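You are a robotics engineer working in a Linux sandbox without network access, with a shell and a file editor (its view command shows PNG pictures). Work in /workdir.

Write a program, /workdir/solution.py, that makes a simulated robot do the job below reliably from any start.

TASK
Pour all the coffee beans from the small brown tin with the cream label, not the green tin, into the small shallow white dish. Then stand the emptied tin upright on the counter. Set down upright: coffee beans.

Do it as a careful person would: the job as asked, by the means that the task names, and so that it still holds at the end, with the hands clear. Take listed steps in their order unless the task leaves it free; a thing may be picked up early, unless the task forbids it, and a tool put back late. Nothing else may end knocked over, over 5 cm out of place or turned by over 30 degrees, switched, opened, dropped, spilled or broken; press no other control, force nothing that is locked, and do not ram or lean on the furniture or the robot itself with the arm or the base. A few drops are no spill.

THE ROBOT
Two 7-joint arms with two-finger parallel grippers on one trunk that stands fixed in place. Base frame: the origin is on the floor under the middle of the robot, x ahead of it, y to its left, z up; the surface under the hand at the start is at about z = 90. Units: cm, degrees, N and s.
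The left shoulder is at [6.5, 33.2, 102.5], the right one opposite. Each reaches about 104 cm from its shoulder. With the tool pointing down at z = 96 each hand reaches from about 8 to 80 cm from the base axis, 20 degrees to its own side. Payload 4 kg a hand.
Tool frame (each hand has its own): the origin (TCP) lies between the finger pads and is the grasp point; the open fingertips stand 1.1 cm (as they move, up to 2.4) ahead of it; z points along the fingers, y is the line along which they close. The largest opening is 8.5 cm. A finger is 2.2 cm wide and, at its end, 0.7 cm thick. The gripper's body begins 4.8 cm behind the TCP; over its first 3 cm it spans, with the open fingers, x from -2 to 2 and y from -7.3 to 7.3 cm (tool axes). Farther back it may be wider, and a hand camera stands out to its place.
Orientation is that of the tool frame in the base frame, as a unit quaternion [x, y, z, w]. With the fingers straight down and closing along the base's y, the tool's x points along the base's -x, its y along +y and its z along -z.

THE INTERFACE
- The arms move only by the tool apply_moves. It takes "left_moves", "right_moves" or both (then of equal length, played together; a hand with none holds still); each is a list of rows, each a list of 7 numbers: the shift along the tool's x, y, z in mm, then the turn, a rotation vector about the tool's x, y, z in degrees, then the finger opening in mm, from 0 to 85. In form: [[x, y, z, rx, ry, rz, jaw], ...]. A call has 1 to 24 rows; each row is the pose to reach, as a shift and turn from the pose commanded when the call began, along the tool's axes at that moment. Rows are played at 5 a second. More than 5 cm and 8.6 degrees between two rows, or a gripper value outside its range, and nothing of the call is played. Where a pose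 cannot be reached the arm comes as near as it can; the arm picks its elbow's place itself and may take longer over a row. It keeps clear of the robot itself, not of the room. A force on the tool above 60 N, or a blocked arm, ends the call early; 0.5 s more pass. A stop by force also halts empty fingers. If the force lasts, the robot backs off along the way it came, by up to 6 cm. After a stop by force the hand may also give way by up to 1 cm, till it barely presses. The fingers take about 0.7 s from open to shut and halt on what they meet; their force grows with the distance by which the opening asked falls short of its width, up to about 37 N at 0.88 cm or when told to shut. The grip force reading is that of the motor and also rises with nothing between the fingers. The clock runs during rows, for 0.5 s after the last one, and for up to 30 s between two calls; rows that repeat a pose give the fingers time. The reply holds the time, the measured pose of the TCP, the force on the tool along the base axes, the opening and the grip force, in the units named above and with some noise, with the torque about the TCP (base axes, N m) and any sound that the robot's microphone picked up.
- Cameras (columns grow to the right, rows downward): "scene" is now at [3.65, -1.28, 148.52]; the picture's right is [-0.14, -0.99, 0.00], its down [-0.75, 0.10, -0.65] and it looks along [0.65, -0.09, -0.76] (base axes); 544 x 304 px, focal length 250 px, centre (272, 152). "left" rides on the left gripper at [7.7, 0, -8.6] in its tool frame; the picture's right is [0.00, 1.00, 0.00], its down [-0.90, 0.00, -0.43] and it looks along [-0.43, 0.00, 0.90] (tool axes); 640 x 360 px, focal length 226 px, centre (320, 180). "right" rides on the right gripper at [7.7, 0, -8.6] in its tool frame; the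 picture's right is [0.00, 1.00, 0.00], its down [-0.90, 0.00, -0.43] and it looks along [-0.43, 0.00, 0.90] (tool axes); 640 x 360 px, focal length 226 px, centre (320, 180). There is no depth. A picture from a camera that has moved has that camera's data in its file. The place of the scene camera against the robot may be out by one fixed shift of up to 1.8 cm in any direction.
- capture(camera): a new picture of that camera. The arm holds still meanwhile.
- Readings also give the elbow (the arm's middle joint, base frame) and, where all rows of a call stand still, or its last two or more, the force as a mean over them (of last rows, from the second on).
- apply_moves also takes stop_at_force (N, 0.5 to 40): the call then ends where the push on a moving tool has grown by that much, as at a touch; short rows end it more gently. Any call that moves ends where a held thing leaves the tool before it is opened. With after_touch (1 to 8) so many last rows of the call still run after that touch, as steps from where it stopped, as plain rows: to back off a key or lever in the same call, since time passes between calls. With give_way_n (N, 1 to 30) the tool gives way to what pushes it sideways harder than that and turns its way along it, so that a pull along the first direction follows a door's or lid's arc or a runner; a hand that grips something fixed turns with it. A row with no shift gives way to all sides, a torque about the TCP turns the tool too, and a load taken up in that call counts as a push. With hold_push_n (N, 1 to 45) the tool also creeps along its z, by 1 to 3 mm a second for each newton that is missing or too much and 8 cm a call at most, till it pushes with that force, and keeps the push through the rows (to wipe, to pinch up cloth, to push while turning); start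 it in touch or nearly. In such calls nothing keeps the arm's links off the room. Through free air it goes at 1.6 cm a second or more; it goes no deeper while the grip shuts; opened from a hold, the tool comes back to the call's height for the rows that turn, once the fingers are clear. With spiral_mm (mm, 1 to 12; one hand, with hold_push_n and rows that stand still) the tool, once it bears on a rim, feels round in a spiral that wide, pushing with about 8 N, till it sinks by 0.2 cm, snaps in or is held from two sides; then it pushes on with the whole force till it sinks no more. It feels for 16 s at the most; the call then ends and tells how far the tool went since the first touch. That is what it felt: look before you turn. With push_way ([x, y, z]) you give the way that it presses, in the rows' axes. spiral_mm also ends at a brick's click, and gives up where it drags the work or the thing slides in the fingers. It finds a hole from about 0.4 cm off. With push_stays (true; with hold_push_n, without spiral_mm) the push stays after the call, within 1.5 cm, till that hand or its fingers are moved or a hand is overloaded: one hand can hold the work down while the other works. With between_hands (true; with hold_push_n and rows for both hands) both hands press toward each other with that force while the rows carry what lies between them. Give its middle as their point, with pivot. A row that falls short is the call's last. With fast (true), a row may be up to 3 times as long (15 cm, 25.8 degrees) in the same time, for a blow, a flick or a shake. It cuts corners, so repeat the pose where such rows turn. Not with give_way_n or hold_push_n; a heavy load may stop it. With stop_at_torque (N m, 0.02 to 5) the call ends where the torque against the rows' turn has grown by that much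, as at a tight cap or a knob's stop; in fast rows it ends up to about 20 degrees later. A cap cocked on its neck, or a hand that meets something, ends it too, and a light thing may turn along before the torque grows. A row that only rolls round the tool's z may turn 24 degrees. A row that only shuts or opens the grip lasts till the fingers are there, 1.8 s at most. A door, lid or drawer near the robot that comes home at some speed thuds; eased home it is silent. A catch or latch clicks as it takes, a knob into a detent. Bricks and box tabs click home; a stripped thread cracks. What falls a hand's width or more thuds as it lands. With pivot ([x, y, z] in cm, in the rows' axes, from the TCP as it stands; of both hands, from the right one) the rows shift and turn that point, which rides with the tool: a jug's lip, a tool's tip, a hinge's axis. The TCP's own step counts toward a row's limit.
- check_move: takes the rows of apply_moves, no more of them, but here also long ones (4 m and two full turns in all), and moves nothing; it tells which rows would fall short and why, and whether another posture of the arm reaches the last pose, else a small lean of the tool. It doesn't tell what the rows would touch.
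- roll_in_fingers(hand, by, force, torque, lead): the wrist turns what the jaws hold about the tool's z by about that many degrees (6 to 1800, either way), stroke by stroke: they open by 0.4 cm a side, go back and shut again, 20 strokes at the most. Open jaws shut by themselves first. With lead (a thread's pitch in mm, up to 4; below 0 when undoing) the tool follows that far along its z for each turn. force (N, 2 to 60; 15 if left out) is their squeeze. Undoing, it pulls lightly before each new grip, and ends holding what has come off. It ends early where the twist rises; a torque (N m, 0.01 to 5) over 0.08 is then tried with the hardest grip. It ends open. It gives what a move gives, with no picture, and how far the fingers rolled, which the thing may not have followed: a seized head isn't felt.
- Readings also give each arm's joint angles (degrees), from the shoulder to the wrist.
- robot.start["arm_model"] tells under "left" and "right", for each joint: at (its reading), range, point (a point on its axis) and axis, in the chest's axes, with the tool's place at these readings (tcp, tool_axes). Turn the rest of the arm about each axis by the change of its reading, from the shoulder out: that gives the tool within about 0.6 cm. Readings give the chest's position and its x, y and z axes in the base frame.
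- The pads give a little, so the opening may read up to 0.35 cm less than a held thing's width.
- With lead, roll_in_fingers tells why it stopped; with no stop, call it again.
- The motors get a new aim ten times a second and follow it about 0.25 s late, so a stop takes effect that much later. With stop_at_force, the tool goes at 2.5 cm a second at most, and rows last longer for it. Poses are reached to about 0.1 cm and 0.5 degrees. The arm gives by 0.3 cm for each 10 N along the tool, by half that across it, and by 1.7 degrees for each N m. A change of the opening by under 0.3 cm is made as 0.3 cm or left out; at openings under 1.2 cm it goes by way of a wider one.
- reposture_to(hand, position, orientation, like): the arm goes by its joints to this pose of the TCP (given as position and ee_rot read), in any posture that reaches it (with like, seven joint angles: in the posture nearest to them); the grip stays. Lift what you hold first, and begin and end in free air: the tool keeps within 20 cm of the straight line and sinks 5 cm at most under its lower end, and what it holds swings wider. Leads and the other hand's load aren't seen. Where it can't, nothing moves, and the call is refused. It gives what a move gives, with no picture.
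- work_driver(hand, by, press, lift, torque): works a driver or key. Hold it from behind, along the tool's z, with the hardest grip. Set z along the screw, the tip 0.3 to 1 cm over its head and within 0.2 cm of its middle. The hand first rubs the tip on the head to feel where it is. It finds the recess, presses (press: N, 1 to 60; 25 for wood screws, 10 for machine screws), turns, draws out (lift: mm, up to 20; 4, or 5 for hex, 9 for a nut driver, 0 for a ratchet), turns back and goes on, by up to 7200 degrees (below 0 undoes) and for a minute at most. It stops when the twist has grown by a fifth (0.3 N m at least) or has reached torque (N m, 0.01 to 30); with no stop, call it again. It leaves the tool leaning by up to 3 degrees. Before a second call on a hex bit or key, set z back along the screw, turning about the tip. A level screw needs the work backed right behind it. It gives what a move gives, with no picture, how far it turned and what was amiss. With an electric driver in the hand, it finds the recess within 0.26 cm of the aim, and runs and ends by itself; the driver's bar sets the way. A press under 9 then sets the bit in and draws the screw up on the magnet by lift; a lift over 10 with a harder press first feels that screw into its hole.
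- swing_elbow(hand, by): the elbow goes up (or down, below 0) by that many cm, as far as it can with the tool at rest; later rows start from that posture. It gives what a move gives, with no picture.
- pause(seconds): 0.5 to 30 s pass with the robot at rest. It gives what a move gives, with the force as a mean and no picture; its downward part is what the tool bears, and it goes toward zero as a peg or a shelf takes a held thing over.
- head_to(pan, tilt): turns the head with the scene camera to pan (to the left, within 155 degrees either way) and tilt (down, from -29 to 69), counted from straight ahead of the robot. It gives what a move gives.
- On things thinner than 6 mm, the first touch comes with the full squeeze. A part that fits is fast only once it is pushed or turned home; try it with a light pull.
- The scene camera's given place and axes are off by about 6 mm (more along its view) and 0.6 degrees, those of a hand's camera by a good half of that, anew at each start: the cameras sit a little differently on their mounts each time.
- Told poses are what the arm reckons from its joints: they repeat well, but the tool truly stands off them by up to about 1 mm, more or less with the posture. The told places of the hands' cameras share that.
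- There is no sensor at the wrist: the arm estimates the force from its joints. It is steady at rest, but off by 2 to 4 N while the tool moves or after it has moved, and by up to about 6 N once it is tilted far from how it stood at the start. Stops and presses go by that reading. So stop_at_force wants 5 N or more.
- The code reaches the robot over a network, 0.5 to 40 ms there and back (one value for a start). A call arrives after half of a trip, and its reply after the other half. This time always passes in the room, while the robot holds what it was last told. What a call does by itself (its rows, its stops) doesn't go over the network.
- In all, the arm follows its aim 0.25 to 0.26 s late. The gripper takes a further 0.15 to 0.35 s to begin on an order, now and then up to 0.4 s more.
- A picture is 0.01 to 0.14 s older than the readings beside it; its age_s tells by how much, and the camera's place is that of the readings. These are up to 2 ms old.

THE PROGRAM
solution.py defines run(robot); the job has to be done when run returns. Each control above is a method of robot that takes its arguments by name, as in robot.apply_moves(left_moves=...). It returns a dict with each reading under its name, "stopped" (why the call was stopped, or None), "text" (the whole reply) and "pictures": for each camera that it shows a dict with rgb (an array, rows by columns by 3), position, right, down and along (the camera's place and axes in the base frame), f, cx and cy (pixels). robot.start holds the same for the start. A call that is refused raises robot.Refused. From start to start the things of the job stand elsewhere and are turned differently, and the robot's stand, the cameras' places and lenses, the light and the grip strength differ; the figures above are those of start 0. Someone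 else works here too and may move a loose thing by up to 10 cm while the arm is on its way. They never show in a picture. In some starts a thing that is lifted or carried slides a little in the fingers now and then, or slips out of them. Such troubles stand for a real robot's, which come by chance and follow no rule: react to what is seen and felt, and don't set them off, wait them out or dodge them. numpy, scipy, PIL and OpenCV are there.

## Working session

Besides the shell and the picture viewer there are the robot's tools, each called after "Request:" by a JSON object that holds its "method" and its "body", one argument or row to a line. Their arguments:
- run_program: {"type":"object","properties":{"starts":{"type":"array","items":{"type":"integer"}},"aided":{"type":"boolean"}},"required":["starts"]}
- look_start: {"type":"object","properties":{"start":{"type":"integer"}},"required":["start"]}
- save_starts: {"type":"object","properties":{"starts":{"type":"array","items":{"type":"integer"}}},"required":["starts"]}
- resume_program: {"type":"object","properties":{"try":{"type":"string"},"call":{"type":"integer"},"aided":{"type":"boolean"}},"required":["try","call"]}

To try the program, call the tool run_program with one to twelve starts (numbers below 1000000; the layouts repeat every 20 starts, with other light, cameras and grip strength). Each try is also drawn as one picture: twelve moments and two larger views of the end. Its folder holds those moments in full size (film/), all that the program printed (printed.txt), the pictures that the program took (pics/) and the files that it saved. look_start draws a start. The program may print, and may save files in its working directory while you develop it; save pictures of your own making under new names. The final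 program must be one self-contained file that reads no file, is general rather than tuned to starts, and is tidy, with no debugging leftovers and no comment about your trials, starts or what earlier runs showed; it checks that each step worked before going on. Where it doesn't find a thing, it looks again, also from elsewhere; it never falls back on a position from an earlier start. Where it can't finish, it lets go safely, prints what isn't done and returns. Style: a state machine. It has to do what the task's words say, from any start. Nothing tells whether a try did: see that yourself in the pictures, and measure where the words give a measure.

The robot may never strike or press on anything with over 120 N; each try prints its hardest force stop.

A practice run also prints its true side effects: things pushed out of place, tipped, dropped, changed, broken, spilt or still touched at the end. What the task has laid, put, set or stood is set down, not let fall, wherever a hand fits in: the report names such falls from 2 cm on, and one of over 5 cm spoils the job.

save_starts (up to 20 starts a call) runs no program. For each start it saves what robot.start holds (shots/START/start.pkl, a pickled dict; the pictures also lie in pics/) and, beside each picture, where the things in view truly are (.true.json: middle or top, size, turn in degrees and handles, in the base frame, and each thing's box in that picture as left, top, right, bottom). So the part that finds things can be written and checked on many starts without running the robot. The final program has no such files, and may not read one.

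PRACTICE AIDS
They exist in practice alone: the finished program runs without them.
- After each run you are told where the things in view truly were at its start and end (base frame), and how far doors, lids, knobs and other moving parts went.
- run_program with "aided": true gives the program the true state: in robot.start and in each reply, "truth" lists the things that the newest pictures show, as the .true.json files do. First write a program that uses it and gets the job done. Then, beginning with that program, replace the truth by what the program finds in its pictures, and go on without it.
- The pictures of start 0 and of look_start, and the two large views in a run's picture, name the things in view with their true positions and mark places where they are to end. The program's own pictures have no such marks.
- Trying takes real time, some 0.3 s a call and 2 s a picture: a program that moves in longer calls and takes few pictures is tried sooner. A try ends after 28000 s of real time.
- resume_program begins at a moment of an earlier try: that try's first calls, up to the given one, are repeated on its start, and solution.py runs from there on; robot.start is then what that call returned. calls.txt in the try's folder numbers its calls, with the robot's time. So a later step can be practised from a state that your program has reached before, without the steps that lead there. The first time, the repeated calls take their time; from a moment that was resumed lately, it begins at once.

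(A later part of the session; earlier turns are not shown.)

```bash
cd /workdir/dev; cat p4_job.py
```

```text
# ---------------------------------------------------------------- moving

class Body:
    """The robot's arms and cameras, with its newest readings."""

    def __init__(self, robot):
        self.robot, self.readings = robot, robot.start
        self.jaw, self.wood = dict.fromkeys(SIDES, OPEN), {}

    def pose(self, side):
        return tool_pose(self.readings, side)

    def width(self, side):
        return self.readings[side + "_width"]

    def look(self, camera):
        """A new view. Each camera keeps the counter's colour from its first look, which is from high above."""
        view = View(self.robot.capture(camera=camera)["pictures"][camera], self.readings, self.wood.get(camera))
        self.wood[camera] = view.wood
        return view

    def rows(self, side, path):
        position, rotation = self.pose(side)
        turns = Rotation.from_matrix(rotation.T @ path[1]).as_rotvec(degrees=True)
        rows = np.column_stack([10 * (path[0] - position) @ rotation, turns, np.full(len(turns), self.jaw[side])])
        return {side + "_moves": rows.tolist()}

    def arrived(self, side, pose):
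        position, rotation = self.pose(side)
        return (not self.readings["stopped"] and np.linalg.norm(position - pose[0]) < 0.8
                and Rotation.from_matrix(rotation.T @ pose[1]).magnitude() < np.radians(4))

    def can_follow(self, side, path):
        path = refined(joined(self.pose(side), path), 3, 8)
        steps = np.linspace(0, len(path[0]) - 1, 25).round().astype(int)[1:]
        return "every row is in reach" in self.robot.check_move(**self.rows(side, part(path, steps)))["text"]

    def follow(self, side, path, step=2.0, angle=5.0, **options):
        """Move along a path, or to a pose, by at most `step` and `angle` a row; True if the hand got there."""
        path = refined(joined(self.pose(side), path), step, angle)
        for first in range(1, len(path[0]), 24):
            stretch = part(path, slice(first, first + 24))
            self.readings = self.robot.apply_moves(**self.rows(side, stretch), **options)
            if not self.arrived(side, part(stretch, -1)):
                return False
        return True

    def shift(self, side, offset, **options):
        position, rotation = self.pose(side)
        return self.follow(side, (position + offset, rotation), **options)

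    def swing(self, side, wrist, pose):
        """Move the empty hand through free air to a pose, with the elbow up; True if it got there."""
        try:
            self.readings = self.robot.reposture_to(
                hand=side, position=pose[0].tolist(), orientation=Rotation.from_matrix(pose[1]).as_quat().tolist(),
                like=joint_angles(side, wrist, pose)[0].clip(-170, 170).tolist())
        except self.robot.Refused:
            return False
        return self.arrived(side, pose)

    def raise_elbow(self, side, leeway=4):
        """Bring the elbow back up if it has wandered down by more than the leeway."""
        lean = joint_angles(side, WRIST_UP, self.pose(side))[0, 1]
        sunk = SHOULDER[2] + UPPER_ARM * np.cos(np.radians(lean)) - self.readings[side + "_elbow"][2]
        if sunk > leeway:
            self.readings = self.robot.swing_elbow(hand=side, by=float(sunk))

    def set_jaw(self, side, opening):
        self.jaw[side] = opening
        self.readings = self.robot.apply_moves(**{side + "_moves": [[0, 0, 0, 0, 0, 0, opening]] * 3})


# ---------------------------------------------------------------- the job

class Job:
    """The state machine. Each state is a method that returns the next state, or None at the end.

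    survey > inspect > verify > plan > get_ready > reach > grasp > lift > carry > aim > pour > check_empty
    > right > set_down > lower > let_go > verify > report
    """

    LOOKOUTS = ((41, 24, 121, -10, 50), (46, 36, 122, -25, 55), (36, 16, 126, 0, 50))    # for the left hand
    PARKED = (36, 56, 122, -35, 55)
    AIMING, POURING, RIGHTING = (35, 60), (80, 100, 110, 120, 130), (95, 65, 35, 0)      # tilts of the tin
    VISITS, REGRIPS = 10, 4

    def __init__(self, robot):
        self.body, self.room = Body(robot), Room()
        self.visits, self.troubles = Counter(), []
        self.tin = self.dish = self.view = None
        self.misses, self.dish_seen = 0, False
        self.options, self.failed_headings = [], []
        self.side, self.stands, self.pour_way, self.aimed_at = "left", None, None, None
        self.grip, self.bias, self.tilt = GRIP, np.zeros(4), 0
        self.poured = self.emptied = self.heaped = self.standing = False

    def run(self):
        for side in SIDES:
            self.room.add(View(self.body.readings["pictures"][side], self.body.readings))
        state = self.survey
        while state:
            self.visits[state.__name__] += 1
            try:
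                if self.visits[state.__name__] > self.VISITS:
                    state = self.give_up(f"the step '{state.__name__}' kept failing")
                else:
                    state = state()
            except self.body.robot.Refused as refusal:
                state = self.give_up(f"a move was refused ({refusal})")

    def give_up(self, trouble):
        """The state in which to wind up; each further trouble cuts the way of letting go shorter."""
        self.troubles.append(trouble)
        self.visits.clear()
        if not self.holds() or len(self.troubles) > 3:
            return self.report
        return (self.right, self.lower, self.let_go)[len(self.troubles) - 1]

    # ------------------------------------------------ finding the tin and the dish

    def survey(self):
        """Look over the counter with both hands, each time from another place."""
        lookout = self.LOOKOUTS[(self.visits["survey"] - 1) % len(self.LOOKOUTS)]
        for side in sorted(SIDES, key=lambda side: abs(self.body.pose(side)[0][1])):
            self.body.swing(side, WRIST_DOWN, mirrored(side, lookout))
        views = [self.body.look(side) for side in SIDES]
        for view in views:
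            self.room.add(view)
        self.tin = surest(find_tin(view) for view in views)
        if not self.poured:
            self.dish = surest(find_dish(view) for view in views)
            self.dish_seen = self.dish is not None
        self.misses = self.misses + 1 if self.tin is None or self.dish is None else 0
        if self.misses == len(self.LOOKOUTS):
            return self.give_up("no standing tin was found" if self.tin is None else "the dish wasn't found")
        return self.survey if self.misses else self.inspect

    def inspect(self):
        """Look down on the tin from close by, to be sure of it and to see the gaps round it."""
        self.side = "left" if self.tin[1] > -8 else "right"
        over = np.array([max(self.tin[0] - 10, 40), self.tin[1], COUNTER + 21])
        heading = np.degrees(np.arctan2(self.tin[1] - SIDES[self.side] * SHOULDER[1], self.tin[0]))
        if self.park_idle_hand() and self.body.swing(self.side, WRIST_DOWN, (over, tool_frame(heading, 60))):
            return self.verify
        return self.survey

    def plan(self):
        """Choose the arm, the grasp and the way to pour."""
        self.room.settle(self.tin, self.dish)
        self.options = ranked(job for side in SIDES
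                              for job in Planner(self.room, side).jobs(self.tin, self.dish, self.failed_headings))
        return self.get_ready

    # ------------------------------------------------ taking the tin

    def get_ready(self):
        """Bring the hand over the starting point of the best plan that its arm can follow all the way."""
        for _, self.side, self.stands, self.pour_way in self.options[:8]:
            way_in = approach(GRIP, self.stands[0])
            if (self.park_idle_hand() and self.body.swing(self.side, WRIST_UP, part(way_in, 0))
                    and self.body.can_follow(self.side, joined(way_in, self.delivery(GRIP)))):
                return self.reach
        self.failed_headings += {stands[0, 2] for _, _, stands, _ in self.options[:8]}
        return self.survey

    def reach(self):
        """Bring the open fingers round the tin, and look for it again before each leg."""
        heading = self.stands[0, 2]
        for leg in (1, 2):
            expected = self.tin
            if not self.look_at_tin() or np.linalg.norm(self.tin - expected) > 2:
                return self.withdraw
            pose = part(approach(GRIP, np.append(self.tin, heading)), leg)
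            if not self.body.follow(self.side, pose, stop_at_force=12):
                self.failed_headings.append(heading)
                return self.withdraw
        return self.grasp

    def withdraw(self):
        """Take the open hand back and up, to look again."""
        self.back_off()
        return self.survey

    def grasp(self):
        """Close the fingers, and learn how the camera sees the tin in a grip that is known."""
        self.standing = False
        self.body.set_jaw(self.side, 0)
        position, rotation = pose = self.body.pose(self.side)
        known = np.append((above(self.tin, TIN_HEIGHT) - position) @ rotation * [1, 0, 1], GRIP[3])
        seen, score = find_grip(self.body.look(self.side), pose, known, may_turn=False)
        self.bias = (seen - known).clip(-1, 1)
        self.grip = seen - self.bias
        if self.holds() and score > 0.4:
            return self.lift
        self.failed_headings.append(self.stands[0, 2])
        return self.let_go

    # ------------------------------------------------ carrying and pouring

    def lift(self):
        """Raise the tin a little, and choose the way to the dish as things stand now."""
        self.body.follow(self.side, upright(self.grip, self.stand(), CARRY), step=1.0)
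        if not self.watch():
            return self.let_go
        if self.badly_held():
            return self.set_down
        self.room.settle(self.tin, self.dish)
        planner = Planner(self.room, self.side)
        pours = planner.pours(self.grip, self.dish)
        for _, self.stands, self.pour_way in planner.deliveries(self.grip, self.stand(), self.dish, pours):
            if self.body.can_follow(self.side, self.delivery(self.grip)):
                self.aimed_at = self.dish
                return self.carry
        return self.set_down

    def carry(self):
        """Take the tin to the side of the dish, a stretch at a time."""
        for stand in stretches(self.stands):
            self.body.raise_elbow(self.side)
            arrived = self.body.follow(self.side, upright(self.grip, stand, CARRY))
            if not self.watch():
                return self.let_go
            if self.badly_held():
                return self.set_down
            if not arrived or self.dish_moved():
                return self.lift
        return self.aim

    def aim(self):
        """Tip the tin as far as it keeps its beans, and make sure that the dish is under its lip."""
        self.body.raise_elbow(self.side)
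        self.dish_seen = False
        for tilt in self.AIMING:
            self.aimed_at = self.dish
            arrived = self.tip_to(tilt)
            if not self.watch():
                return self.let_go
            if not arrived or self.dish_moved() or self.badly_held():
                return self.right
        for camera in (other(self.side), "scene"):
            if not self.dish_seen:
                self.look_at_dish(self.body.look(camera))
        return self.pour if self.dish_seen and not self.dish_moved() else self.right

    def pour(self):
        """Tip the tin on, slowly and by stages, with its lip low over the dish."""
        self.aimed_at = self.dish
        for tilt in self.POURING:
            arrived = self.tip_to(tilt, step=0.4, angle=1.2)
            if not self.watch():
                return self.let_go
            if not arrived or self.dish_moved():
                return self.right
        self.poured = True
        return self.check_empty

    def check_empty(self):
        """Look into the tipped tin, and rock it while beans still show."""
        self.emptied = not beans_in_tin(self.view, self.body.pose(self.side), self.grip + self.bias)
        if self.emptied or self.visits["check_empty"] > 3:
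            return self.right
        for tilt in (self.tilt - 15, self.tilt):
            self.tip_to(tilt)
        return self.check_empty if self.watch() else self.let_go

    def right(self):
        """Bring the tin back upright, and see on the way whether beans lie in the dish."""
        for tilt in self.RIGHTING:
            if tilt < self.tilt:
                arrived = self.tip_to(tilt)
                if not self.watch():
                    return self.let_go
                if not arrived:
                    return self.right
        if self.poured or self.troubles or not self.dish_seen or self.badly_held():
            return self.set_down
        return self.lift

    # ------------------------------------------------ standing the tin on the counter

    def set_down(self):
        """Take the tin over a free place on the counter."""
        self.room.settle(self.tin, self.dish)
        stands = Planner(self.room, self.side).resting_place(self.grip, self.stand())
        for stand in stretches(stands):
            self.body.raise_elbow(self.side)
            dish = self.dish
            arrived = self.body.follow(self.side, upright(self.grip, stand, CARRY))
            if not self.watch():
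                return self.let_go
            if not arrived or np.linalg.norm(self.dish - dish) > 3:
                return self.set_down
        return self.lower

    def lower(self):
        """Lower the tin till it bears on the counter: where that is expected, or twice at the same height."""
        touches = []
        for _ in range(3):
            stand = self.stand()
            self.body.follow(self.side, upright(self.grip, stand, max(self.height(), 1.0)))
            self.body.follow(self.side, upright(self.grip, stand, -2.0), step=0.25, stop_at_force=7)
            if not self.holds():
                return self.let_go
            if self.body.readings["stopped"]:
                touches.append(self.height())
                if touches[-1] < 1.0 or any(abs(touches[-1] - touch) < 0.3 for touch in touches[:-1]):
                    return self.let_go
            self.body.shift(self.side, UP)
        return self.set_down

    def let_go(self):
        """Open the fingers and take the hand clear."""
        self.tin, self.tilt = self.stand()[:2], 0
        self.body.set_jaw(self.side, OPEN)
        self.back_off()
        return self.verify

    def verify(self):
        """See that the tin stands on the counter; go on to take it if it still has to be poured."""
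        self.standing = self.look_at_tin()
        if self.troubles or (self.standing and self.poured):
            return self.report
        return self.plan if self.standing and self.dish_seen else self.survey

    def report(self):
        """Say how the job ended."""
        checks = ((self.emptied, "the tin wasn't seen to be empty"), (self.heaped, "no beans were seen in the dish"),
                  (self.standing, "the tin wasn't seen to stand on the counter"))
        undone = [text for done, text in checks if not done]
        if undone:
            print("Not done: " + "; ".join(undone + self.troubles) + ".")
        else:
            print("Done: the beans are in the dish and the empty tin stands on the counter.")

    # ------------------------------------------------ what the states ask and share

    def holds(self):
        return self.body.jaw[self.side] == 0 and abs(self.body.width(self.side) - 2 * TIN_RADIUS + 0.4) < 0.7

    def badly_held(self):
        """Whether the tin has slid so far that it is better set down and taken again."""
        ahead, _, up = tool_frame(0, GRIP[3]) @ (self.grip - GRIP)[:3]
        slid = abs(up) > 1.3 or abs(ahead) > 1.6 or abs(self.grip[3] - GRIP[3]) > 20
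        return slid and self.visits["grasp"] <= self.REGRIPS

    def dish_moved(self):
        return np.linalg.norm(self.dish - self.aimed_at) > 3

    def rim(self):
        """The middle of the held tin's rim."""
        position, rotation = self.body.pose(self.side)
        return position + rotation @ self.grip[:3]

    def height(self):
        """How high the upright tin hangs over the counter."""
        return self.rim()[2] - TIN_HEIGHT - COUNTER

    def stand(self):
        """Where the upright tin hangs, and the hand's heading."""
        along = self.body.pose(self.side)[1][:, 2]
        return np.append(self.rim()[:2], np.degrees(np.arctan2(along[1], along[0])))

    def delivery(self, grip):
        """The chosen path to the dish and through the pour."""
        return joined(upright(grip, self.stands, CARRY), pouring(grip, self.dish, self.pour_way, LIP_PATH[:, 0]))

    def look_at_tin(self):
        """Find the standing tin again with the working hand's camera; False if it isn't seen."""
        view = self.body.look(self.side)
        self.room.add(view)
        self.look_at_dish(view)
        tin, score = find_tin(view, self.tin)
        found = score > (LIKELY if np.linalg.norm(tin - self.tin) < 2 else SURE)
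        if found:
            self.tin = tin
        return found

    def look_at_dish(self, view):
        """Note whether this view shows the dish and beans in it; take its place from a good view, or if it moved."""
        dish, score = find_dish(view, self.dish)
        moved = np.linalg.norm(dish - self.dish) > 3
        offset = view.position - above(dish, DISH_HEIGHT)
        near_and_steep = 0.8 * np.linalg.norm(offset[:2]) < offset[2] < 35
        if score > (SURE if moved else LIKELY):
            self.dish_seen = True
            self.heaped = self.heaped or (self.poured and beans_in_dish(view, dish))
        if score > SURE and (moved or near_and_steep):
            self.dish = dish

    def watch(self):
        """See how the tin sits in the fingers and where the dish is; False if the tin is lost."""
        if not self.holds():
            return False
        self.view, pose, last = self.body.look(self.side), self.body.pose(self.side), self.grip + self.bias
        seen, score = find_grip(self.view, pose, last)
        if score > max(grip_scores(self.view, pose, last[None])[0] + 0.2, LIKELY):
            self.grip, last = seen - self.bias, seen
        outline = [held_rings(pose, last[None], TIN_RADIUS + 0.3, depth)[0] for depth in (0, TIN_HEIGHT)]
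        self.view.open[self.view.within(np.vstack(outline))] = 0
        self.look_at_dish(self.view)
        return True

    def tip_to(self, tilt, step=1.5, angle=4.5):
        """Tip the tin along the path of the pour, either way; True if it got there."""
        self.body.raise_elbow(self.side, leeway=20)
        tilts = np.linspace(self.tilt, tilt, int(abs(tilt - self.tilt) / 4) + 2)
        path = pouring(self.grip, self.aimed_at, self.pour_way, tilts)
        arrived = self.body.follow(self.side, part(path, slice(1, None)), step, angle)
        likeness = (path[1] * self.body.pose(self.side)[1]).sum((1, 2))
        self.tilt = tilt if arrived else tilts[np.argmax(likeness)]
        return arrived

    def park_idle_hand(self):
        idle = other(self.side)
        pose = mirrored(idle, self.PARKED)
        return self.body.arrived(idle, pose) or self.body.swing(idle, WRIST_DOWN, pose)

    def back_off(self):
        """Draw the open hand back from the tin, then up."""
        position, rotation = self.body.pose(self.side)
        ahead = (np.append(self.tin, position[2]) - position) @ rotation[:, 2]
        if position[2] < COUNTER + 13:
            self.body.shift(self.side, -np.clip(STAND_OFF - ahead, 0, STAND_OFF) * rotation[:, 2], step=1.5)
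        self.body.shift(self.side, max(COUNTER + 18 - self.body.pose(self.side)[0][2], 0) * UP)


def other(side):
    return "right" if side == "left" else "left"


def mirrored(side, place):
    """A pose (x, y, z, heading, dip) that is given for the left hand, for either hand."""
    x, y, z, heading, dip = place
    return np.array([x, SIDES[side] * y, z], float), tool_frame(SIDES[side] * heading, dip)


def surest(findings):
    """The place of the finding with the best score, or None if it isn't sure."""
    place, score = max(findings, key=lambda finding: finding[1])
    return place if score > SURE else None


def stretches(stands, length=12, angle=25):
    """Stands along a route, no more than this far apart."""
    for start, end in zip(stands, stands[1:]):
        size = max(np.linalg.norm(end[:2] - start[:2]) / length, abs(end[2] - start[2]) / angle)
        yield from np.linspace(start, end, int(size) + 2)[1:]


def run(robot):
    Job(robot).run()
```

```bash
cd /workdir/dev; cat p2_vision.py p2b_room.py
```

```text
# ---------------------------------------------------------------- seeing

class View:
    """A picture with its camera. Colours are log ratios to the counter's, which is measured if it isn't given."""

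    def __init__(self, picture, readings, wood=None):
        self.position = np.array(picture["position"], float)
        self.axes = np.column_stack([picture["right"], picture["down"], picture["along"]])
        self.focal, self.middle = picture["f"], np.array([picture["cx"], picture["cy"]])
        self.rgb = np.asarray(picture["rgb"], np.float32)[..., :3]
        self.open = self._unhidden(readings)
        log = np.log(cv2.GaussianBlur(self.rgb, (0, 0), 1.0) + 6)
        colour = np.dstack([log.mean(2), log[..., 0] - log[..., 1], log[..., 2] - log[..., 1]])
        if wood is None:
            strip = grid(np.arange(42.0, 70), np.arange(-45.0, 60), [COUNTER])
            known = self.sample(colour, strip)[self.sample(self.open, strip) > 0.99]
            wood = np.median(known if len(known) > 50 else colour.reshape(-1, 3), 0)
        self.wood, self.colour = wood, colour - wood
        self.light, self.red, self.blue = np.moveaxis(self.colour, 2, 0)

    def project(self, points):
        """Pixel places of points; far outside the picture for those behind the camera."""
        local = (points - self.position) @ self.axes
        depth = local[..., 2:]
        return np.where(depth > 0.5, self.middle + self.focal * local[..., :2] / np.maximum(depth, 0.5), -1e4)

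    def sample(self, image, points):
        return self.read(image, self.project(points))

    @staticmethod
    def read(image, pixels):
        """Values of an image at pixel places; 0 outside it."""
        flat = pixels.reshape(-1, 2).astype(np.float32) - 0.5
        padded = np.resize(flat, (len(flat) // 1024 + 1, 1024, 2))
        values = cv2.remap(np.asarray(image, np.float32), padded, None, cv2.INTER_LINEAR)
        return values.reshape(-1, *image.shape[2:])[:len(flat)].reshape(pixels.shape[:-1] + image.shape[2:])

    def _unhidden(self, readings):
        """1 where the robot's own hands and forearms don't cover the picture."""
        rows, columns = self.rgb.shape[:2]
        pixels = grid(np.arange(rows), np.arange(columns))[:, ::-1]
        rays = np.column_stack([(pixels - self.middle) / self.focal, np.ones(len(pixels))]) @ self.axes.T
        rays /= np.linalg.norm(rays, axis=1, keepdims=True)
        free = np.ones(len(rays), bool)
        for ball in np.vstack([robot_balls(readings, side) for side in SIDES]):
            offset, radius = ball[:3] - self.position, ball[3] + 0.3
            if np.linalg.norm(offset) > radius + 1:
                free &= rays @ offset < np.sqrt(offset @ offset - radius ** 2)
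        return free.reshape(rows, columns).astype(np.float32)

    def within(self, points):
        """Mask of the part of the picture that these points span."""
        hull = cv2.convexHull(self.project(points).round().astype(np.int32))
        return cv2.fillConvexPoly(np.zeros_like(self.open), hull, 1) > 0

    def mean(self, image, points):
        """The mean of an image over each set of points, as far as they are in view."""
        pixels = self.project(points)
        return self.read(image * self.open, pixels).sum(-1) / np.maximum(self.read(self.open, pixels).sum(-1), 1)

    def bare(self):
        """Mask of the bare counter: smooth wood, and the shade and sheen that run on from it without an edge."""
        wood = (abs(self.red) < 0.06) & (abs(self.blue) < 0.08) & (self.light > -0.9)
        shade = (abs(self.red) < 0.13) & (abs(self.blue + 0.03) < 0.13) & (self.light > -1.5) & (self.light < -0.2)
        sheen = (self.blue > 0) & (abs(self.red + 0.7 * self.blue) < 0.06) & (self.light > -0.5)
        fitting = (wood | shade | sheen) & (self.open > 0)
        slopes = sum(cv2.Sobel(self.colour, cv2.CV_32F, u, 1 - u, scale=1 / 8) ** 2 for u in (0, 1))
        smooth = np.sqrt(slopes @ np.array([1.0, 4.0, 4.0])) < np.where(shade, 0.065, 0.045)
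        labels, count = ndimage.label(ndimage.binary_opening(fitting & smooth, iterations=2))
        wooden = np.bincount(labels[wood], minlength=count + 1)
        wooden[0] = 0
        return ndimage.binary_dilation(wooden[labels] > 1500, iterations=3, mask=fitting)

    def step(self, image, inner, outer, full, clear):
        """How surely (-1 to 1) the image rises by `full` from the inner to the outer points, where it is clear."""
        inner, outer = self.project(inner), self.project(outer)
        seen = self.read(clear, inner) * self.read(clear, outer)
        rise = np.clip((self.read(image, outer) - self.read(image, inner)) / full, -1, 1)
        return (rise * seen).sum(-1) / np.maximum(seen.sum(-1), 0.55 * seen.shape[-1])

    def outward(self, rings):
        """At each point of these rings, the unit vector that leads out of the ring as it is seen from here."""
        out = np.cross(self.position - rings, np.roll(rings, 1, -2) - np.roll(rings, -1, -2))
        return out / np.linalg.norm(out, axis=-1, keepdims=True)

    def rolled_rim(self, rings, width, full, clear):
        """How well rings lie on the tin's rim: brighter than its mouth, and browner than what is behind."""
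        out = self.outward(rings)
        edges = ((-4 * self.red, TIN_ROLL), (self.light, -TIN_ROLL))
        return np.mean([self.step(image, rings + (at - width) * out, rings + (at + width) * out, full, clear)
                        for image, at in edges], 0)


def climb(score, start, steps):
    """Local search, by ever smaller steps, for the values with the best score."""
    best, moves = np.array(start, float), grid(*[[0, -1, 1]] * len(start)) @ steps
    halved = 0
    for _ in range(40):
        move = np.argmax(score(best + moves))
        best = best + moves[move]
        if move == 0:
            moves, halved = moves / 2, halved + 1
        if halved == 4:
            break
    return best, float(score(best[None])[0])


def places(near):
    """Places on the counter at which to look for a thing: round a known one, else everywhere."""
    if near is None:
        return grid(np.arange(32, 86, 0.7), np.arange(-65, 75, 0.7))
    return near + grid(span(14, 0.5), span(14, 0.5))


def circles(xy, radius, height):
    return np.column_stack([xy, np.full(len(xy), COUNTER)])[:, None] + ring(radius, height)


def find_tin(view, near=None):
    """Place and score of the standing tin: a round dark mouth in a brown rim."""
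    dark = (view.light < -1.0) & (view.red > -0.22)
    brown = (view.red > 0.12) & (view.light < -0.4) & (view.blue > -0.55)
    green = view.red < -0.25
    spots = places(near)

    def share(mask, *radii):
        return np.mean([view.sample(mask, circles(spots, r, TIN_HEIGHT)).mean(1) for r in radii], 0)

    def rim(xy, width=0.2):
        return view.rolled_rim(circles(xy, TIN_RADIUS - TIN_ROLL, TIN_HEIGHT), width, 1.5, view.open)

    rise = view.step(view.light, circles(spots, 2.4, TIN_HEIGHT), circles(spots, 4.1, TIN_HEIGHT), 0.9, view.open)
    scores = rise * share(dark | brown, 0.8, 2.0) * np.minimum(share(brown, 2.6, 3.2) / 0.3, 1) - share(green, 2.6)
    return climb(rim, spots[np.argmax(scores + rim(spots, 0.4))], 0.3 * np.eye(2))[0], float(scores.max())


def find_dish(view, near=None):
    """Place and score of the dish: a round white rim against the wood."""
    wood = 2.5 * (view.red - view.blue) - view.light
    white = (abs(view.red + 0.11) < 0.07) & (abs(view.blue - 0.14) < 0.1) & (view.light > -0.7)

    def rim(xy, width, full):
        return view.step(wood, circles(xy, DISH_RADIUS - width, DISH_HEIGHT),
                         circles(xy, DISH_RADIUS + width, DISH_HEIGHT), full, view.open)

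    spots = places(near)
    wall = view.mean(white, circles(spots, DISH_RADIUS - 0.8, DISH_HEIGHT))
    scores = rim(spots, 0.7, 0.5) * np.minimum(wall / 0.5, 1)
    best = np.argmax(scores + (0 if near is None else 0.15 * (np.linalg.norm(spots - near, axis=1) < 2)))
    place, sharp = climb(lambda xy: rim(xy, 0.3, 0.8), spots[best], 0.3 * np.eye(2))
    return place, min(float(scores[best]), sharp + 0.3)


def held_rings(pose, grips, radius, depth=0.0):
    """A circle round the axis of the held tin, `depth` below its rim, for each grip.

    A grip is the middle of the rim in the tool frame, and the tool's dip at which the tin is upright.
    """
    cos, sin = np.cos(np.radians(grips[:, 3:])), np.sin(np.radians(grips[:, 3:]))
    ahead, right, up = ring(radius, -depth, 60).T
    local = grips[:, None, :3] + np.stack([ahead * sin + up * cos, 0 * cos - right, ahead * cos - up * sin], -1)
    return pose[0] + local @ pose[1].T


def grip_scores(view, pose, grips, blur=1.0):
    """How well each grip fits the held tin's rim and the near edge of its foot in the picture."""
    whole = np.ones_like(view.open)
    rim = view.rolled_rim(held_rings(pose, grips, TIN_RADIUS - TIN_ROLL), 0.1 * blur, 1.0 / blur, whole)
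    feet = held_rings(pose, grips, TIN_FOOT, TIN_HEIGHT)
    arcs = np.arange(20, 41).reshape(3, 7)
    feet, out = feet[:, arcs], 0.15 * blur * view.outward(feet)[:, arcs]
    return rim + 0.15 * abs(view.step(view.light, feet - out, feet + out, 0.5, whole)).mean(1)


def find_grip(view, pose, last, may_turn=True):
    """The grip on the held tin that fits best near the last one, and its score."""
    ray = last[:3] - (view.position - pose[0]) @ pose[1]
    ray /= np.linalg.norm(ray)
    ways = np.array([[*ray, 0], [ray[2], 0, -ray[0], 0], [0, 1, 0, 0], [0, 0, 0, may_turn]])

    def score(grips, blur=1.0):
        return grip_scores(view, pose, grips, blur) - 0.003 * abs(grips[:, 3] - last[3])

    tries = last + grid(span(2.8, 0.35), span(2.4, 0.2), span(0.4, 0.2), span(21 * may_turn, 7)) @ ways
    starts = np.vstack([last, tries[np.argsort(score(tries, 1.7))[-5:]]])
    steps = np.diag([0.3, 0.1, 0.1, 3]) @ ways
    return max((climb(score, grip, steps) for grip in starts), key=lambda found: found[1])


def beans_in_tin(view, pose, grip):
    """Whether the floor of the held tin shows bean-sized spots that stand out from the picture's grain."""
    mouth, floor = (view.within(held_rings(pose, grip[None], *circle)[0]) for circle in ((2.5, 0), (2.9, 5)))
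    grey = np.sqrt(view.rgb.mean(2) + 4)

    def spots(size, percentile):
        blurred = cv2.GaussianBlur(grey, (0, 0), size) * size ** 3
        uu, vv, uv = (cv2.Sobel(blurred, cv2.CV_32F, *order)[mouth & floor] for order in ((2, 0), (0, 2), (1, 1)))
        return np.percentile(abs(abs(uu + vv) / 2 - np.hypot((uu - vv) / 2, uv)), percentile)

    return (mouth & floor).any() and spots(2.0, 75) > 6.5 * spots(0.8, 50)


def beans_in_dish(view, dish):
    """Whether a dark heap lies on the floor of the dish."""
    floor = np.vstack([above(dish, 1.0) + ring(radius) for radius in (1, 2, 3, 4)])
    return view.mean(view.open, floor) > 0.5 and view.mean(view.light < -1.0, floor) > 0.12


class Room:
    """A map of how high things stand on the counter: each view carves away what lies before bare counter."""

    CELL, CORNER, SHAPE = 0.5, np.array([25.0, -85.0]), (160, 340)
    LEVELS = np.array([0, 1, DISH_HEIGHT, 3.5, 5, 6.5, 8, 10, 13, 17, 22, 36])

    def __init__(self):
        self.cells = self.CORNER + self.CELL * grid(*map(np.arange, self.SHAPE)).reshape(*self.SHAPE, 2)
        self.seen = np.full(self.SHAPE, self.LEVELS[-1])
        self.height = self.distances = self.front = None

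    def add(self, view):
        bare = view.bare()
        for height in self.LEVELS[:-1]:
            points = np.dstack([self.cells, np.full(self.SHAPE, COUNTER + height)])
            self.seen[(view.sample(bare, points) > 0.5) & (self.seen > height)] = height

    def settle(self, tin, dish):
        """Work out the obstacles: the dish by its shape, all that was seen beside it, but not the tin."""
        def within(place, radius):
            return np.linalg.norm(self.cells - place, axis=2) < radius

        height = np.where(within(tin, TIN_RADIUS + 1.7) | within(dish, DISH_RADIUS + 2.5), 0, self.seen)
        depth, across = self.cells[:, 0, 0], abs(self.cells[0, :, 1]) < 45
        rough = ((height[:, across] > 0).mean(1) > 0.6) & (depth < dish[0])
        self.front = depth[rough].max(initial=depth[0])
        height[depth < self.front + 2] = 0
        margin = ndimage.iterate_structure(ndimage.generate_binary_structure(2, 1), 2)
        height = ndimage.grey_dilation(ndimage.grey_opening(height, 3), footprint=margin)
        self.height = np.where(within(dish, DISH_RADIUS), DISH_HEIGHT, height)
        self.distances = np.dstack([ndimage.distance_transform_edt(self.height < top) for top in self.LEVELS[1:]])

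    def gaps(self, centres, radii):
        """The gap between each ball and the nearest thing on the counter."""
        cell = np.clip(np.rint((centres[..., :2] - self.CORNER) / self.CELL), 0, np.array(self.SHAPE) - 1)
        aside = self.CELL * self.distances[tuple(np.moveaxis(cell.astype(int), -1, 0))]
        return np.hypot(aside, np.maximum(centres[..., 2:] - COUNTER - self.LEVELS[1:], 0)).min(-1) - radii
```

```bash
cd /workdir/dev; cat addon.py; cat ev.py; cat v1.py; cat v2.py; ls /workdir /workdir/runs 2>/dev/null | head -60
```

```text
# ======== development logging only ========
import functools as _ft, traceback as _tb, pickle as _pk
np.set_printoptions(precision=2, suppress=True, linewidth=220)
_L = open('log.txt', 'w'); _T = {}; _J = []; _N = [0]
def _log(*a): print(*a, file=_L, flush=True)
class _Spy:
    def __init__(s, r): s.r = r; s.start = r.start; s.Refused = r.Refused; s.note(r.start)
    def note(s, r):
        for t in r.get('truth') or []: _T[t['name']] = t
    def __getattr__(s, n):
        f = getattr(s.r, n)
        def g(**k):
            _N[0] += 1
            try: r = f(**k)
            except s.Refused as e: _log('   REFUSED', n, str(e)[:200]); raise
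            s.note(r)
            if n == 'check_move':
                if 'every row' not in r['text']: _log('   check:', r['text'][:300])
            elif n == 'capture':
                _log(f'  #{_N[0]} look', k['camera'], *[f"{m[:4]} {_T[m]['centre']} t{_T[m]['tilt']}" for m in ('coffee bean cup', 'butter dish') if m in _T])
            elif n in ('apply_moves', 'reposture_to', 'swing_elbow'):
                h = k.get('hand') or ('left' if 'left_moves' in k else 'right')
                ex = [l for l in r['text'].split('\n') if not l.startswith(('left_', 'right_', 'chest', 'head', 'time', 'left joints', 'right joints'))]
                _log(f'  #{_N[0]}', n[:3], h[0], r['time_s'], r[h + '_position'], 'F', np.round(r[h + '_contact_force']).astype(int), 'w', r[h + '_width'], 'q', np.round(r[h + '_joint angles']).astype(int), 'e', round(r[h + '_elbow'][2]), (r['stopped'] or '')[:90], *ex)
            return r
        return g
def _wrap(name):
    f = globals()[name]
    def g(*a, **k):
        o = f(*a, **k); _log('     ', name, o[0], round(o[1], 2)); return o
    globals()[name] = g
def _wrap2(name):
    f = globals()[name]
    def g(*a, **k):
        o = f(*a, **k); _log('     ', name, o); return o
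    globals()[name] = g
for _n in ('beans_in_tin', 'beans_in_dish'): _wrap2(_n)
for _n in ('find_tin', 'find_dish', 'find_grip'): _wrap(_n)
def _state(name):
    f = getattr(Job, name)
    @_ft.wraps(f)
    def g(self, *a):
        _log('==', name, *a); _J.append(name); o = f(self, *a)
        if name in ('get_ready', 'lift'): _log('   plan', self.side, *self.stands, np.array(self.pour_way))
        if name in ('grasp',): _log('   grip', self.grip, 'bias', self.bias)
        if name == 'plan': _log('   costs', *[f'{o[0]:.1f}{o[1][0]}' for o in self.options]); np.save('room.npy', self.room.height.astype('float16'))
        return o
    setattr(Job, name, g)
for _n, _f in list(vars(Job).items()):
    if callable(_f) and _n in 'survey inspect plan get_ready reach withdraw grasp lift carry aim pour check_empty right set_down lower let_go verify report give_up'.split(): _state(_n)
_look = Body.look
def _look2(self, camera):
    v = _look(self, camera)
    j = _JOB[0]
    _pk.dump({'readings': {k: x for k, x in self.readings.items() if k not in ('pictures', 'arm_model')}, 'truth': dict(_T), 'state': _J[-1], 'side': j.side, 'tilt': j.tilt, 'grip': j.grip, 'bias': j.bias, 'aimed': j.aimed_at, 'pour': j.pour_way, 'dish': j.dish, 'tin': j.tin}, open(f'look_{_N[0]:03d}_{camera}.pkl', 'wb'))
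    return v
Body.look = _look2
_JOB = []
def run(robot):
    try:
        _JOB.append(Job(_Spy(robot))); _JOB[0].run()
    except Exception:
        _log(_tb.format_exc()); print(_tb.format_exc()[-600:])
    print(' '.join(n[:5] for n in _J))
from lk import *
HELD=('grasp','lift','carry','aim','pour','check_empty','right','set_down')
def pile(v,dish):
    g=grid(span(5,.2),span(5,.2)); g=g[np.linalg.norm(g,axis=1)<5]
    P=np.column_stack([dish+g,np.full(len(g),COUNTER+1.0)])
    seen=v.sample(np.ones_like(v.open),P)>.99; dark=(v.sample(v.light,P)<-0.9)&seen
    return g[dark].mean(0),dark.sum()/seen.sum(),seen.mean()
np.set_printoptions(precision=1)
for run in sys.argv[1:]:
  try:
    L=looks(run); log=open(f'../runs/{run}/log.txt').read()
    first={};mv={}
    for d in L:
        for n,t in d['truth'].items():
            if 'centre' in t and n not in('coffee bean cup','orange half'):
                first.setdefault(n,np.array(t['centre'])); mv[n]=np.linalg.norm(first[n]-t['centre'])
    E=[];S=[]; H=[d for d in L if d['cam']==d['side']]
    for a,b in zip(H,H[1:]):
        if a['state'] not in HELD: continue
        t=true_grip(a)[0]; E.append(b['grip'][:3]-3.3*tool_frame(0,b['grip'][3])[2]-t)
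        if b['state'] in HELD[1:] and np.linalg.norm(true_grip(b)[0]-t)>.5: S.append(f"{b['state']}{b['tilt']:.0f}:{(tool_frame(0,22)@(true_grip(b)[0]-t))[[0,2]]}")
    q=np.array([[int(x) for x in m.split()] for m in re.findall(r'(?:app|swi) .* q \[(.*?)\]',log)]); e=[int(x) for x in re.findall(r' e (\d+)',log)]
    c=[d for d in L if d['state']=='right' and d['tilt']==40][-1]; dish=np.array(c['truth']['butter dish']['centre'][:2])
    hd,way=c['pour']; sgn=np.sign(hd-way); B=np.array([level(way)[:2],level(way+90*sgn)[:2]])
    p,share,seen=pile(view(c),dish); H=[d for d in L if d['state'] in HELD]; tm=max(d['truth']['coffee bean cup']['tilt'] for d in H)
    print(run[9:],c['side'][0],f'h{hd:.0f} s{way-hd:.0f}',{n[:12]:float(round(x,1)) for n,x in mv.items() if x>0.15},'gerr',abs(np.array(E)).max(0),'q',abs(q).max(0)[[0,3,4,5,6]],'e',min(e),'sw',log.count(' swi '),'derr',B@(c['aimed']-dish),'pile',B@p,round(share,2),'tilt',tm,H[-1]['truth']['coffee bean cup']['tilt'],*S)
  except Exception as x: print(run,repr(x))
from lk import *
ims=[]
for run in sys.argv[1:]:
    L=looks(run)
    b=[d for d in L if d['state']=='pour' and d['tilt']==110][-1]
    c=[d for d in L if d['state']=='right' and d['tilt']==40][-1]
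    for d in(b,c,L[-1]): ims.append(label(cv2.resize(gam(view(d),.8),(512,288),interpolation=cv2.INTER_AREA),f"{run} {d['n']} {d['state']} {d['tilt']}"))
show(ims,3)
from lk import *
ims=[]
for a in sys.argv[1:]:
    run,ns=a.split(':'); L={d['n']:d for d in looks(run)}
    for n in ns.split(','):
        d=L[int(n)]; ims.append(label(gam(view(d)),f"{run} {d['n']} {d['state']} {d['tilt']}"))
show(ims,3 if len(ims)>4 else 2)
/workdir:
dev
pics
runs
shots
solution.py
start0
summ.py

/workdir/runs:
002_start0
003_start0
004_start0
005_start0
006_start0
007_start0
007_start1
007_start10
007_start11
007_start2
007_start3
007_start4
007_start5
007_start6
007_start7
007_start8
007_start9
008_start0
008_start2
009_start1
009_start2
009_start3
009_start4
009_start5
009_start6
010_start10
010_start11
010_start12
010_start13
010_start7
010_start8
010_start9
011_start14
011_start15
011_start16
011_start17
011_start18
011_start19
012_start17
012_start22
012_start26
012_start30
012_start39
```

```bash
cd /workdir/runs; grep -h -B1 " swi " 012_*/log.txt | cut -c1-220 | head -40; grep -c " swi " 012_*/log.txt; cat 012_start22/log.txt | cut -c1-200 | head -120
```

```text
== set_down
  #48 swi r 108.7 [55.08, 11.54, 97.22] F [1 1 0] w 6.47 q [ -4  52 -38  90 -64  39 125] e 129  right hand out of reach, approached as far as the arm can: row 1
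--
      find_dish [ 48.73 -23.12] 0.32
  #33 swi l 73.7 [43.79, -23.85, 99.19] F [ 6 -4 -3] w 6.56 q [ -4  77 -74  96 -57  12  55] e 112  left hand out of reach, approached as far as the arm can: row 1
--
== set_down
  #48 swi l 101.2 [38.32, -25.41, 97.11] F [ 5 -4 -5] w 6.56 q [ 43  36 -15 117  16 -38   2] e 136 
012_start17/log.txt:1
012_start22/log.txt:0
012_start26/log.txt:2
012_start30/log.txt:0
012_start39/log.txt:0
== survey
  #1 rep r 8.8 [41.03, -24.01, 120.99] F [ 0  2 -2] w 8.51 q [ 18 -21   0 105   6  56 -10] e 142 
  #2 rep l 17.5 [41.0, 23.97, 121.02] F [ 0 -1  1] w 8.51 q [ 18 -21  -1 106   7  56 -11] e 142 
  #3 look left coff [65.6, 2.5, 93.5] t0 butt [46.7, 1.8, 91.2] t0
  #4 look right coff [65.6, 2.5, 93.5] t0 butt [46.7, 1.8, 91.2] t0
      find_tin [65.86  2.64] 0.82
      find_tin [65.86  2.65] 0.99
      find_dish [46.81  1.8 ] 1.0
      find_dish [46.59  1.94] 1.0
== inspect
  #5 rep r 24.6 [36.03, -55.99, 121.94] F [ 1  2 -2] w 8.51 q [-60   7   6  77 -36 101  96] e 144 
  #6 rep l 27.0 [55.88, 2.59, 111.01] F [0 0 1] w 8.51 q [ 32  17  -1  82   6  52 -11] e 143 
== verify
  #7 look left coff [65.6, 2.5, 93.5] t0 butt [46.7, 1.8, 91.2] t0
      find_dish [46.71  1.58] 0.96
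      find_tin [65.4  2.3] 1.0
== plan
   costs 2.9l 3.0l 3.0l 3.1l 3.1l 3.2l 3.2l 3.3l 4.1r 4.1r 4.1r 4.2r 4.2r 4.3r 4.3r 4.3r
== get_ready
  #8 rep l 33.6 [58.63, 6.25, 108.0] F [-2 -1 -2] w 8.51 q [ 22  14  -2 126  11 -27  -7] e 143 
   plan left [ 65.4   2.3 -30. ] [ 61.78   1.44 -64.54] [  58.17    0.57 -100.  ] [-100. -185.]
== reach
  #10 look left coff [65.6, 2.5, 93.5] t0 butt [46.7, 1.8, 91.2] t0
      find_dish [45.21  0.58] 0.0
      find_tin [65.44  2.39] 0.98
  #11 app l 38.7 [58.71, 6.28, 97.04] F [-1 -1 -1] w 8.51 q [ 25  30   2 133   9 -51  -4] e 139 
  #12 look left coff [65.6, 2.5, 93.5] t0 butt [46.7, 1.8, 91.2] t0
      find_dish [45.21  0.58] 0.0
      find_tin [65.85  2.25] 0.84
  #13 app l 42.7 [65.59, 2.37, 94.04] F [-1  1 -3] w 8.51 q [ 26  40   1 119   8 -46  -4] e 135 
== grasp
  #14 app l 44.7 [65.6, 2.35, 94.08] F [ 0  0 -2] w 6.69 q [ 26  40   1 119   7 -47  -4] e 135 
  #15 look left coff [65.7, 2.3, 93.6] t0 butt [46.7, 1.8, 91.2] t0
      find_grip [ 2.92  0.2  -1.23 22.  ] 0.74
   grip [ 2.62  0.   -0.76 22.  ] bias [ 0.29  0.2  -0.47  0.  ]
== lift
  #16 app l 46.2 [65.51, 2.37, 97.56] F [-2  0 -4] w 6.69 q [ 26  35   1 118   7 -41  -4] e 137 
  #17 look left coff [65.6, 2.4, 97.1] t0 butt [46.7, 1.8, 91.2] t0
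      find_grip [ 2.82  0.16 -1.14 23.12] 0.71
      find_dish [45.21  0.58] 0.0
   plan left [ 65.74   2.24 -29.95] [ 61.95   1.4  -64.53] [  58.17    0.57 -100.  ] [-100. -185.]
== carry
  #19 app l 49.4 [61.92, 1.66, 97.62] F [ 0  2 -2] w 6.69 q [ -4  40 -16 106  79 -45 -34] e 135 
  #20 look left coff [61.9, 1.6, 97.1] t1 butt [46.7, 1.8, 91.2] t0
      find_grip [ 2.88  0.13 -1.08 22.75] 0.81
      find_dish [45.14 -8.16] 0.48
  #21 app l 51.3 [59.97, 1.27, 97.55] F [ 1  2 -3] w 6.69 q [ -5  46 -14  94 103 -58 -47] e 132 
  #22 look left coff [60.0, 1.2, 97.1] t0 butt [46.7, 1.8, 91.2] t0
      find_grip [ 3.01  0.13 -1.17 25.  ] 0.79
      find_dish [46.51  1.58] 0.42
  #23 app l 53.1 [58.22, 1.08, 97.52] F [ 1  4 -3] w 6.69 q [ -2  51 -11  77 121 -74 -57] e 129 
  #24 look left coff [58.2, 1.0, 97.1] t4 butt [46.7, 1.8, 91.2] t0
      find_grip [ 2.82  0.1  -1.06 22.88] 0.77
      find_dish [46.55  1.74] 0.83
== aim
  #25 app l 56.0 [55.54, 1.49, 99.29] F [ 0  1 -3] w 6.69 q [ -9  40 -19 101 106 -55  -8] e 135 
  #26 look left coff [55.8, 1.4, 98.9] t36 butt [46.7, 1.8, 91.2] t0
      find_grip [ 2.79  0.05 -1.07 21.62] 0.89
      find_dish [46.95  1.39] 0.59
  #27 app l 58.7 [52.65, 1.66, 98.8] F [ 2  0 -4] w 6.69 q [-15  43 -26 114  88 -54  38] e 133 
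  #28 look left coff [53.0, 1.6, 98.6] t60 butt [46.7, 1.8, 91.2] t0
      find_grip [ 2.8   0.05 -1.02 20.88] 0.84
      find_dish [46.68  1.35] 0.6
== pour
  #29 app l 63.5 [51.37, 1.57, 99.31] F [ 1  1 -4] w 6.69 q [-16  46 -26 120  78 -60  71] e 132 
  #30 look left coff [51.8, 1.4, 99.2] t80 butt [46.7, 1.8, 91.2] t0
      find_grip [ 2.84  0.02 -1.05 21.  ] 0.78
      find_dish [46.39  1.66] 0.39
  #31 app l 68.2 [50.2, 1.84, 100.01] F [ 0  2 -4] w 6.69 q [-16  50 -26 124  74 -68  99] e 129 
  #32 look left coff [50.6, 1.7, 100.0] t100 butt [46.7, 1.8, 91.2] t0
      find_grip [ 2.7   0.1  -0.99 23.12] 0.78
      find_dish [46.63  1.43] 0.61
  #33 app l 71.0 [49.37, 1.86, 100.0] F [ 0  1 -3] w 6.69 q [-16  54 -26 126  74 -73 113] e 127 
  #34 look left coff [49.7, 1.7, 100.1] t110 butt [46.7, 1.8, 91.2] t0
      find_grip [ 2.88  0.11 -1.16 20.5 ] 0.77
      find_dish [46.98  1.35] 0.54
  #35 app l 73.9 [48.47, 1.91, 100.09] F [ 0  2 -4] w 6.69 q [-16  56 -25 126  75 -76 124] e 126 
  #36 look left coff [48.8, 1.8, 100.3] t120 butt [46.7, 1.8, 91.2] t0
      find_grip [ 2.81  0.07 -1.01 20.25] 0.84
      find_dish [46.05 -5.06] 0.59
  #37 app l 76.9 [47.63, 2.02, 101.44] F [ 2  2 -4] w 6.69 q [-16  58 -25 126  77 -80 134] e 125 
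  #38 look left coff [47.9, 1.9, 101.7] t130 butt [46.7, 1.8, 91.2] t0
      find_grip [ 2.8   0.05 -0.98 20.  ] 0.82
      find_dish [46.01 -5.06] 0.59
== check_empty
      beans_in_tin False
== right
  #39 app l 80.1 [50.88, 1.76, 99.72] F [-1  2 -2] w 6.69 q [-17  48 -27 123  75 -63  86] e 131 
  #40 look left coff [51.2, 1.6, 99.7] t90 butt [46.7, 1.8, 91.2] t0
      find_grip [ 2.83  0.03 -1.04 21.62] 0.82
      find_dish [46.59  1.88] 0.36
  #41 app l 83.8 [54.78, 1.38, 99.3] F [ 1  2 -5] w 6.69 q [-12  43 -23 102 104 -56   0] e 134 
  #42 look left coff [55.0, 1.3, 98.9] t40 butt [46.7, 1.8, 91.2] t0
      find_grip [ 2.81  0.07 -1.07 21.75] 0.85
      find_dish [46.56  1.46] 0.57
      beans_in_dish True
  #43 app l 87.2 [57.91, 1.1, 97.67] F [ 1  4 -3] w 6.69 q [ -4  52 -14  78 119 -74 -54] e 129 
  #44 look left coff [57.9, 1.0, 97.2] t0 butt [46.7, 1.8, 91.2] t0
      find_grip [ 2.87  0.07 -1.17 21.  ] 0.8
      find_dish [46.43  1.63] 0.83
== set_down
  #45 app l 89.1 [57.91, -3.36, 97.81] F [ 2  3 -4] w 6.69 q [  1  52 -14  77 117 -71 -56] e 128 
  #46 look left coff [57.9, -3.4, 97.3] t0 butt [46.7, 1.8, 91.2] t0
      find_grip [ 2.86  0.04 -1.14 21.12] 0.83
      find_dish [46.5   1.46] 0.66
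  #47 app l 90.8 [57.99, -7.96, 97.73] F [ 1  2 -4] w 6.69 q [  5  53 -14  75 115 -68 -58] e 128 
  #48 look left coff [58.0, -8.0, 97.3] t0 butt [46.7, 1.8, 91.2] t0
      find_grip [ 2.87  0.1  -1.15 21.25] 0.82
      find_dish [33.19 -7.51] 0.65
== lower
  #49 app l 92.1 [57.95, -7.96, 97.75] F [ 1  2 -4] w 6.69 q [  5  53 -14  75 115 -67 -58] e 128 
  #50 app l 96.3 [58.0, -7.94, 94.0] F [-1  4 -2] w 6.69 q [  5  57 -14  76 114 -66 -54] e 126 stopped in row 18 (left hand): the force on the tool changed by as much as was asked; the  stopped in row
== let_go
  #51 app l 97.8 [58.0, -7.94, 94.0] F [-1  4 -3] w 8.47 q [  5  57 -14  76 114 -66 -54] e 126 
  #52 app l 99.5 [59.16, -0.91, 96.86] F [ 2  2 -2] w 8.47 q [ -1  54 -12  75 117 -74 -55] e 127 
  #53 app l 101.2 [59.24, -0.87, 108.0] F [ 2  2 -2] w 8.47 q [  0  45 -11  69 118 -80 -68] e 132 
== verify
  #54 look left coff [58.0, -8.0, 93.5] t0 butt [46.7, 1.8, 91.2] t0
      find_dish [ 45.08 -10.3 ] 0.5
      find_tin [57.98 -8.05] 0.99
```

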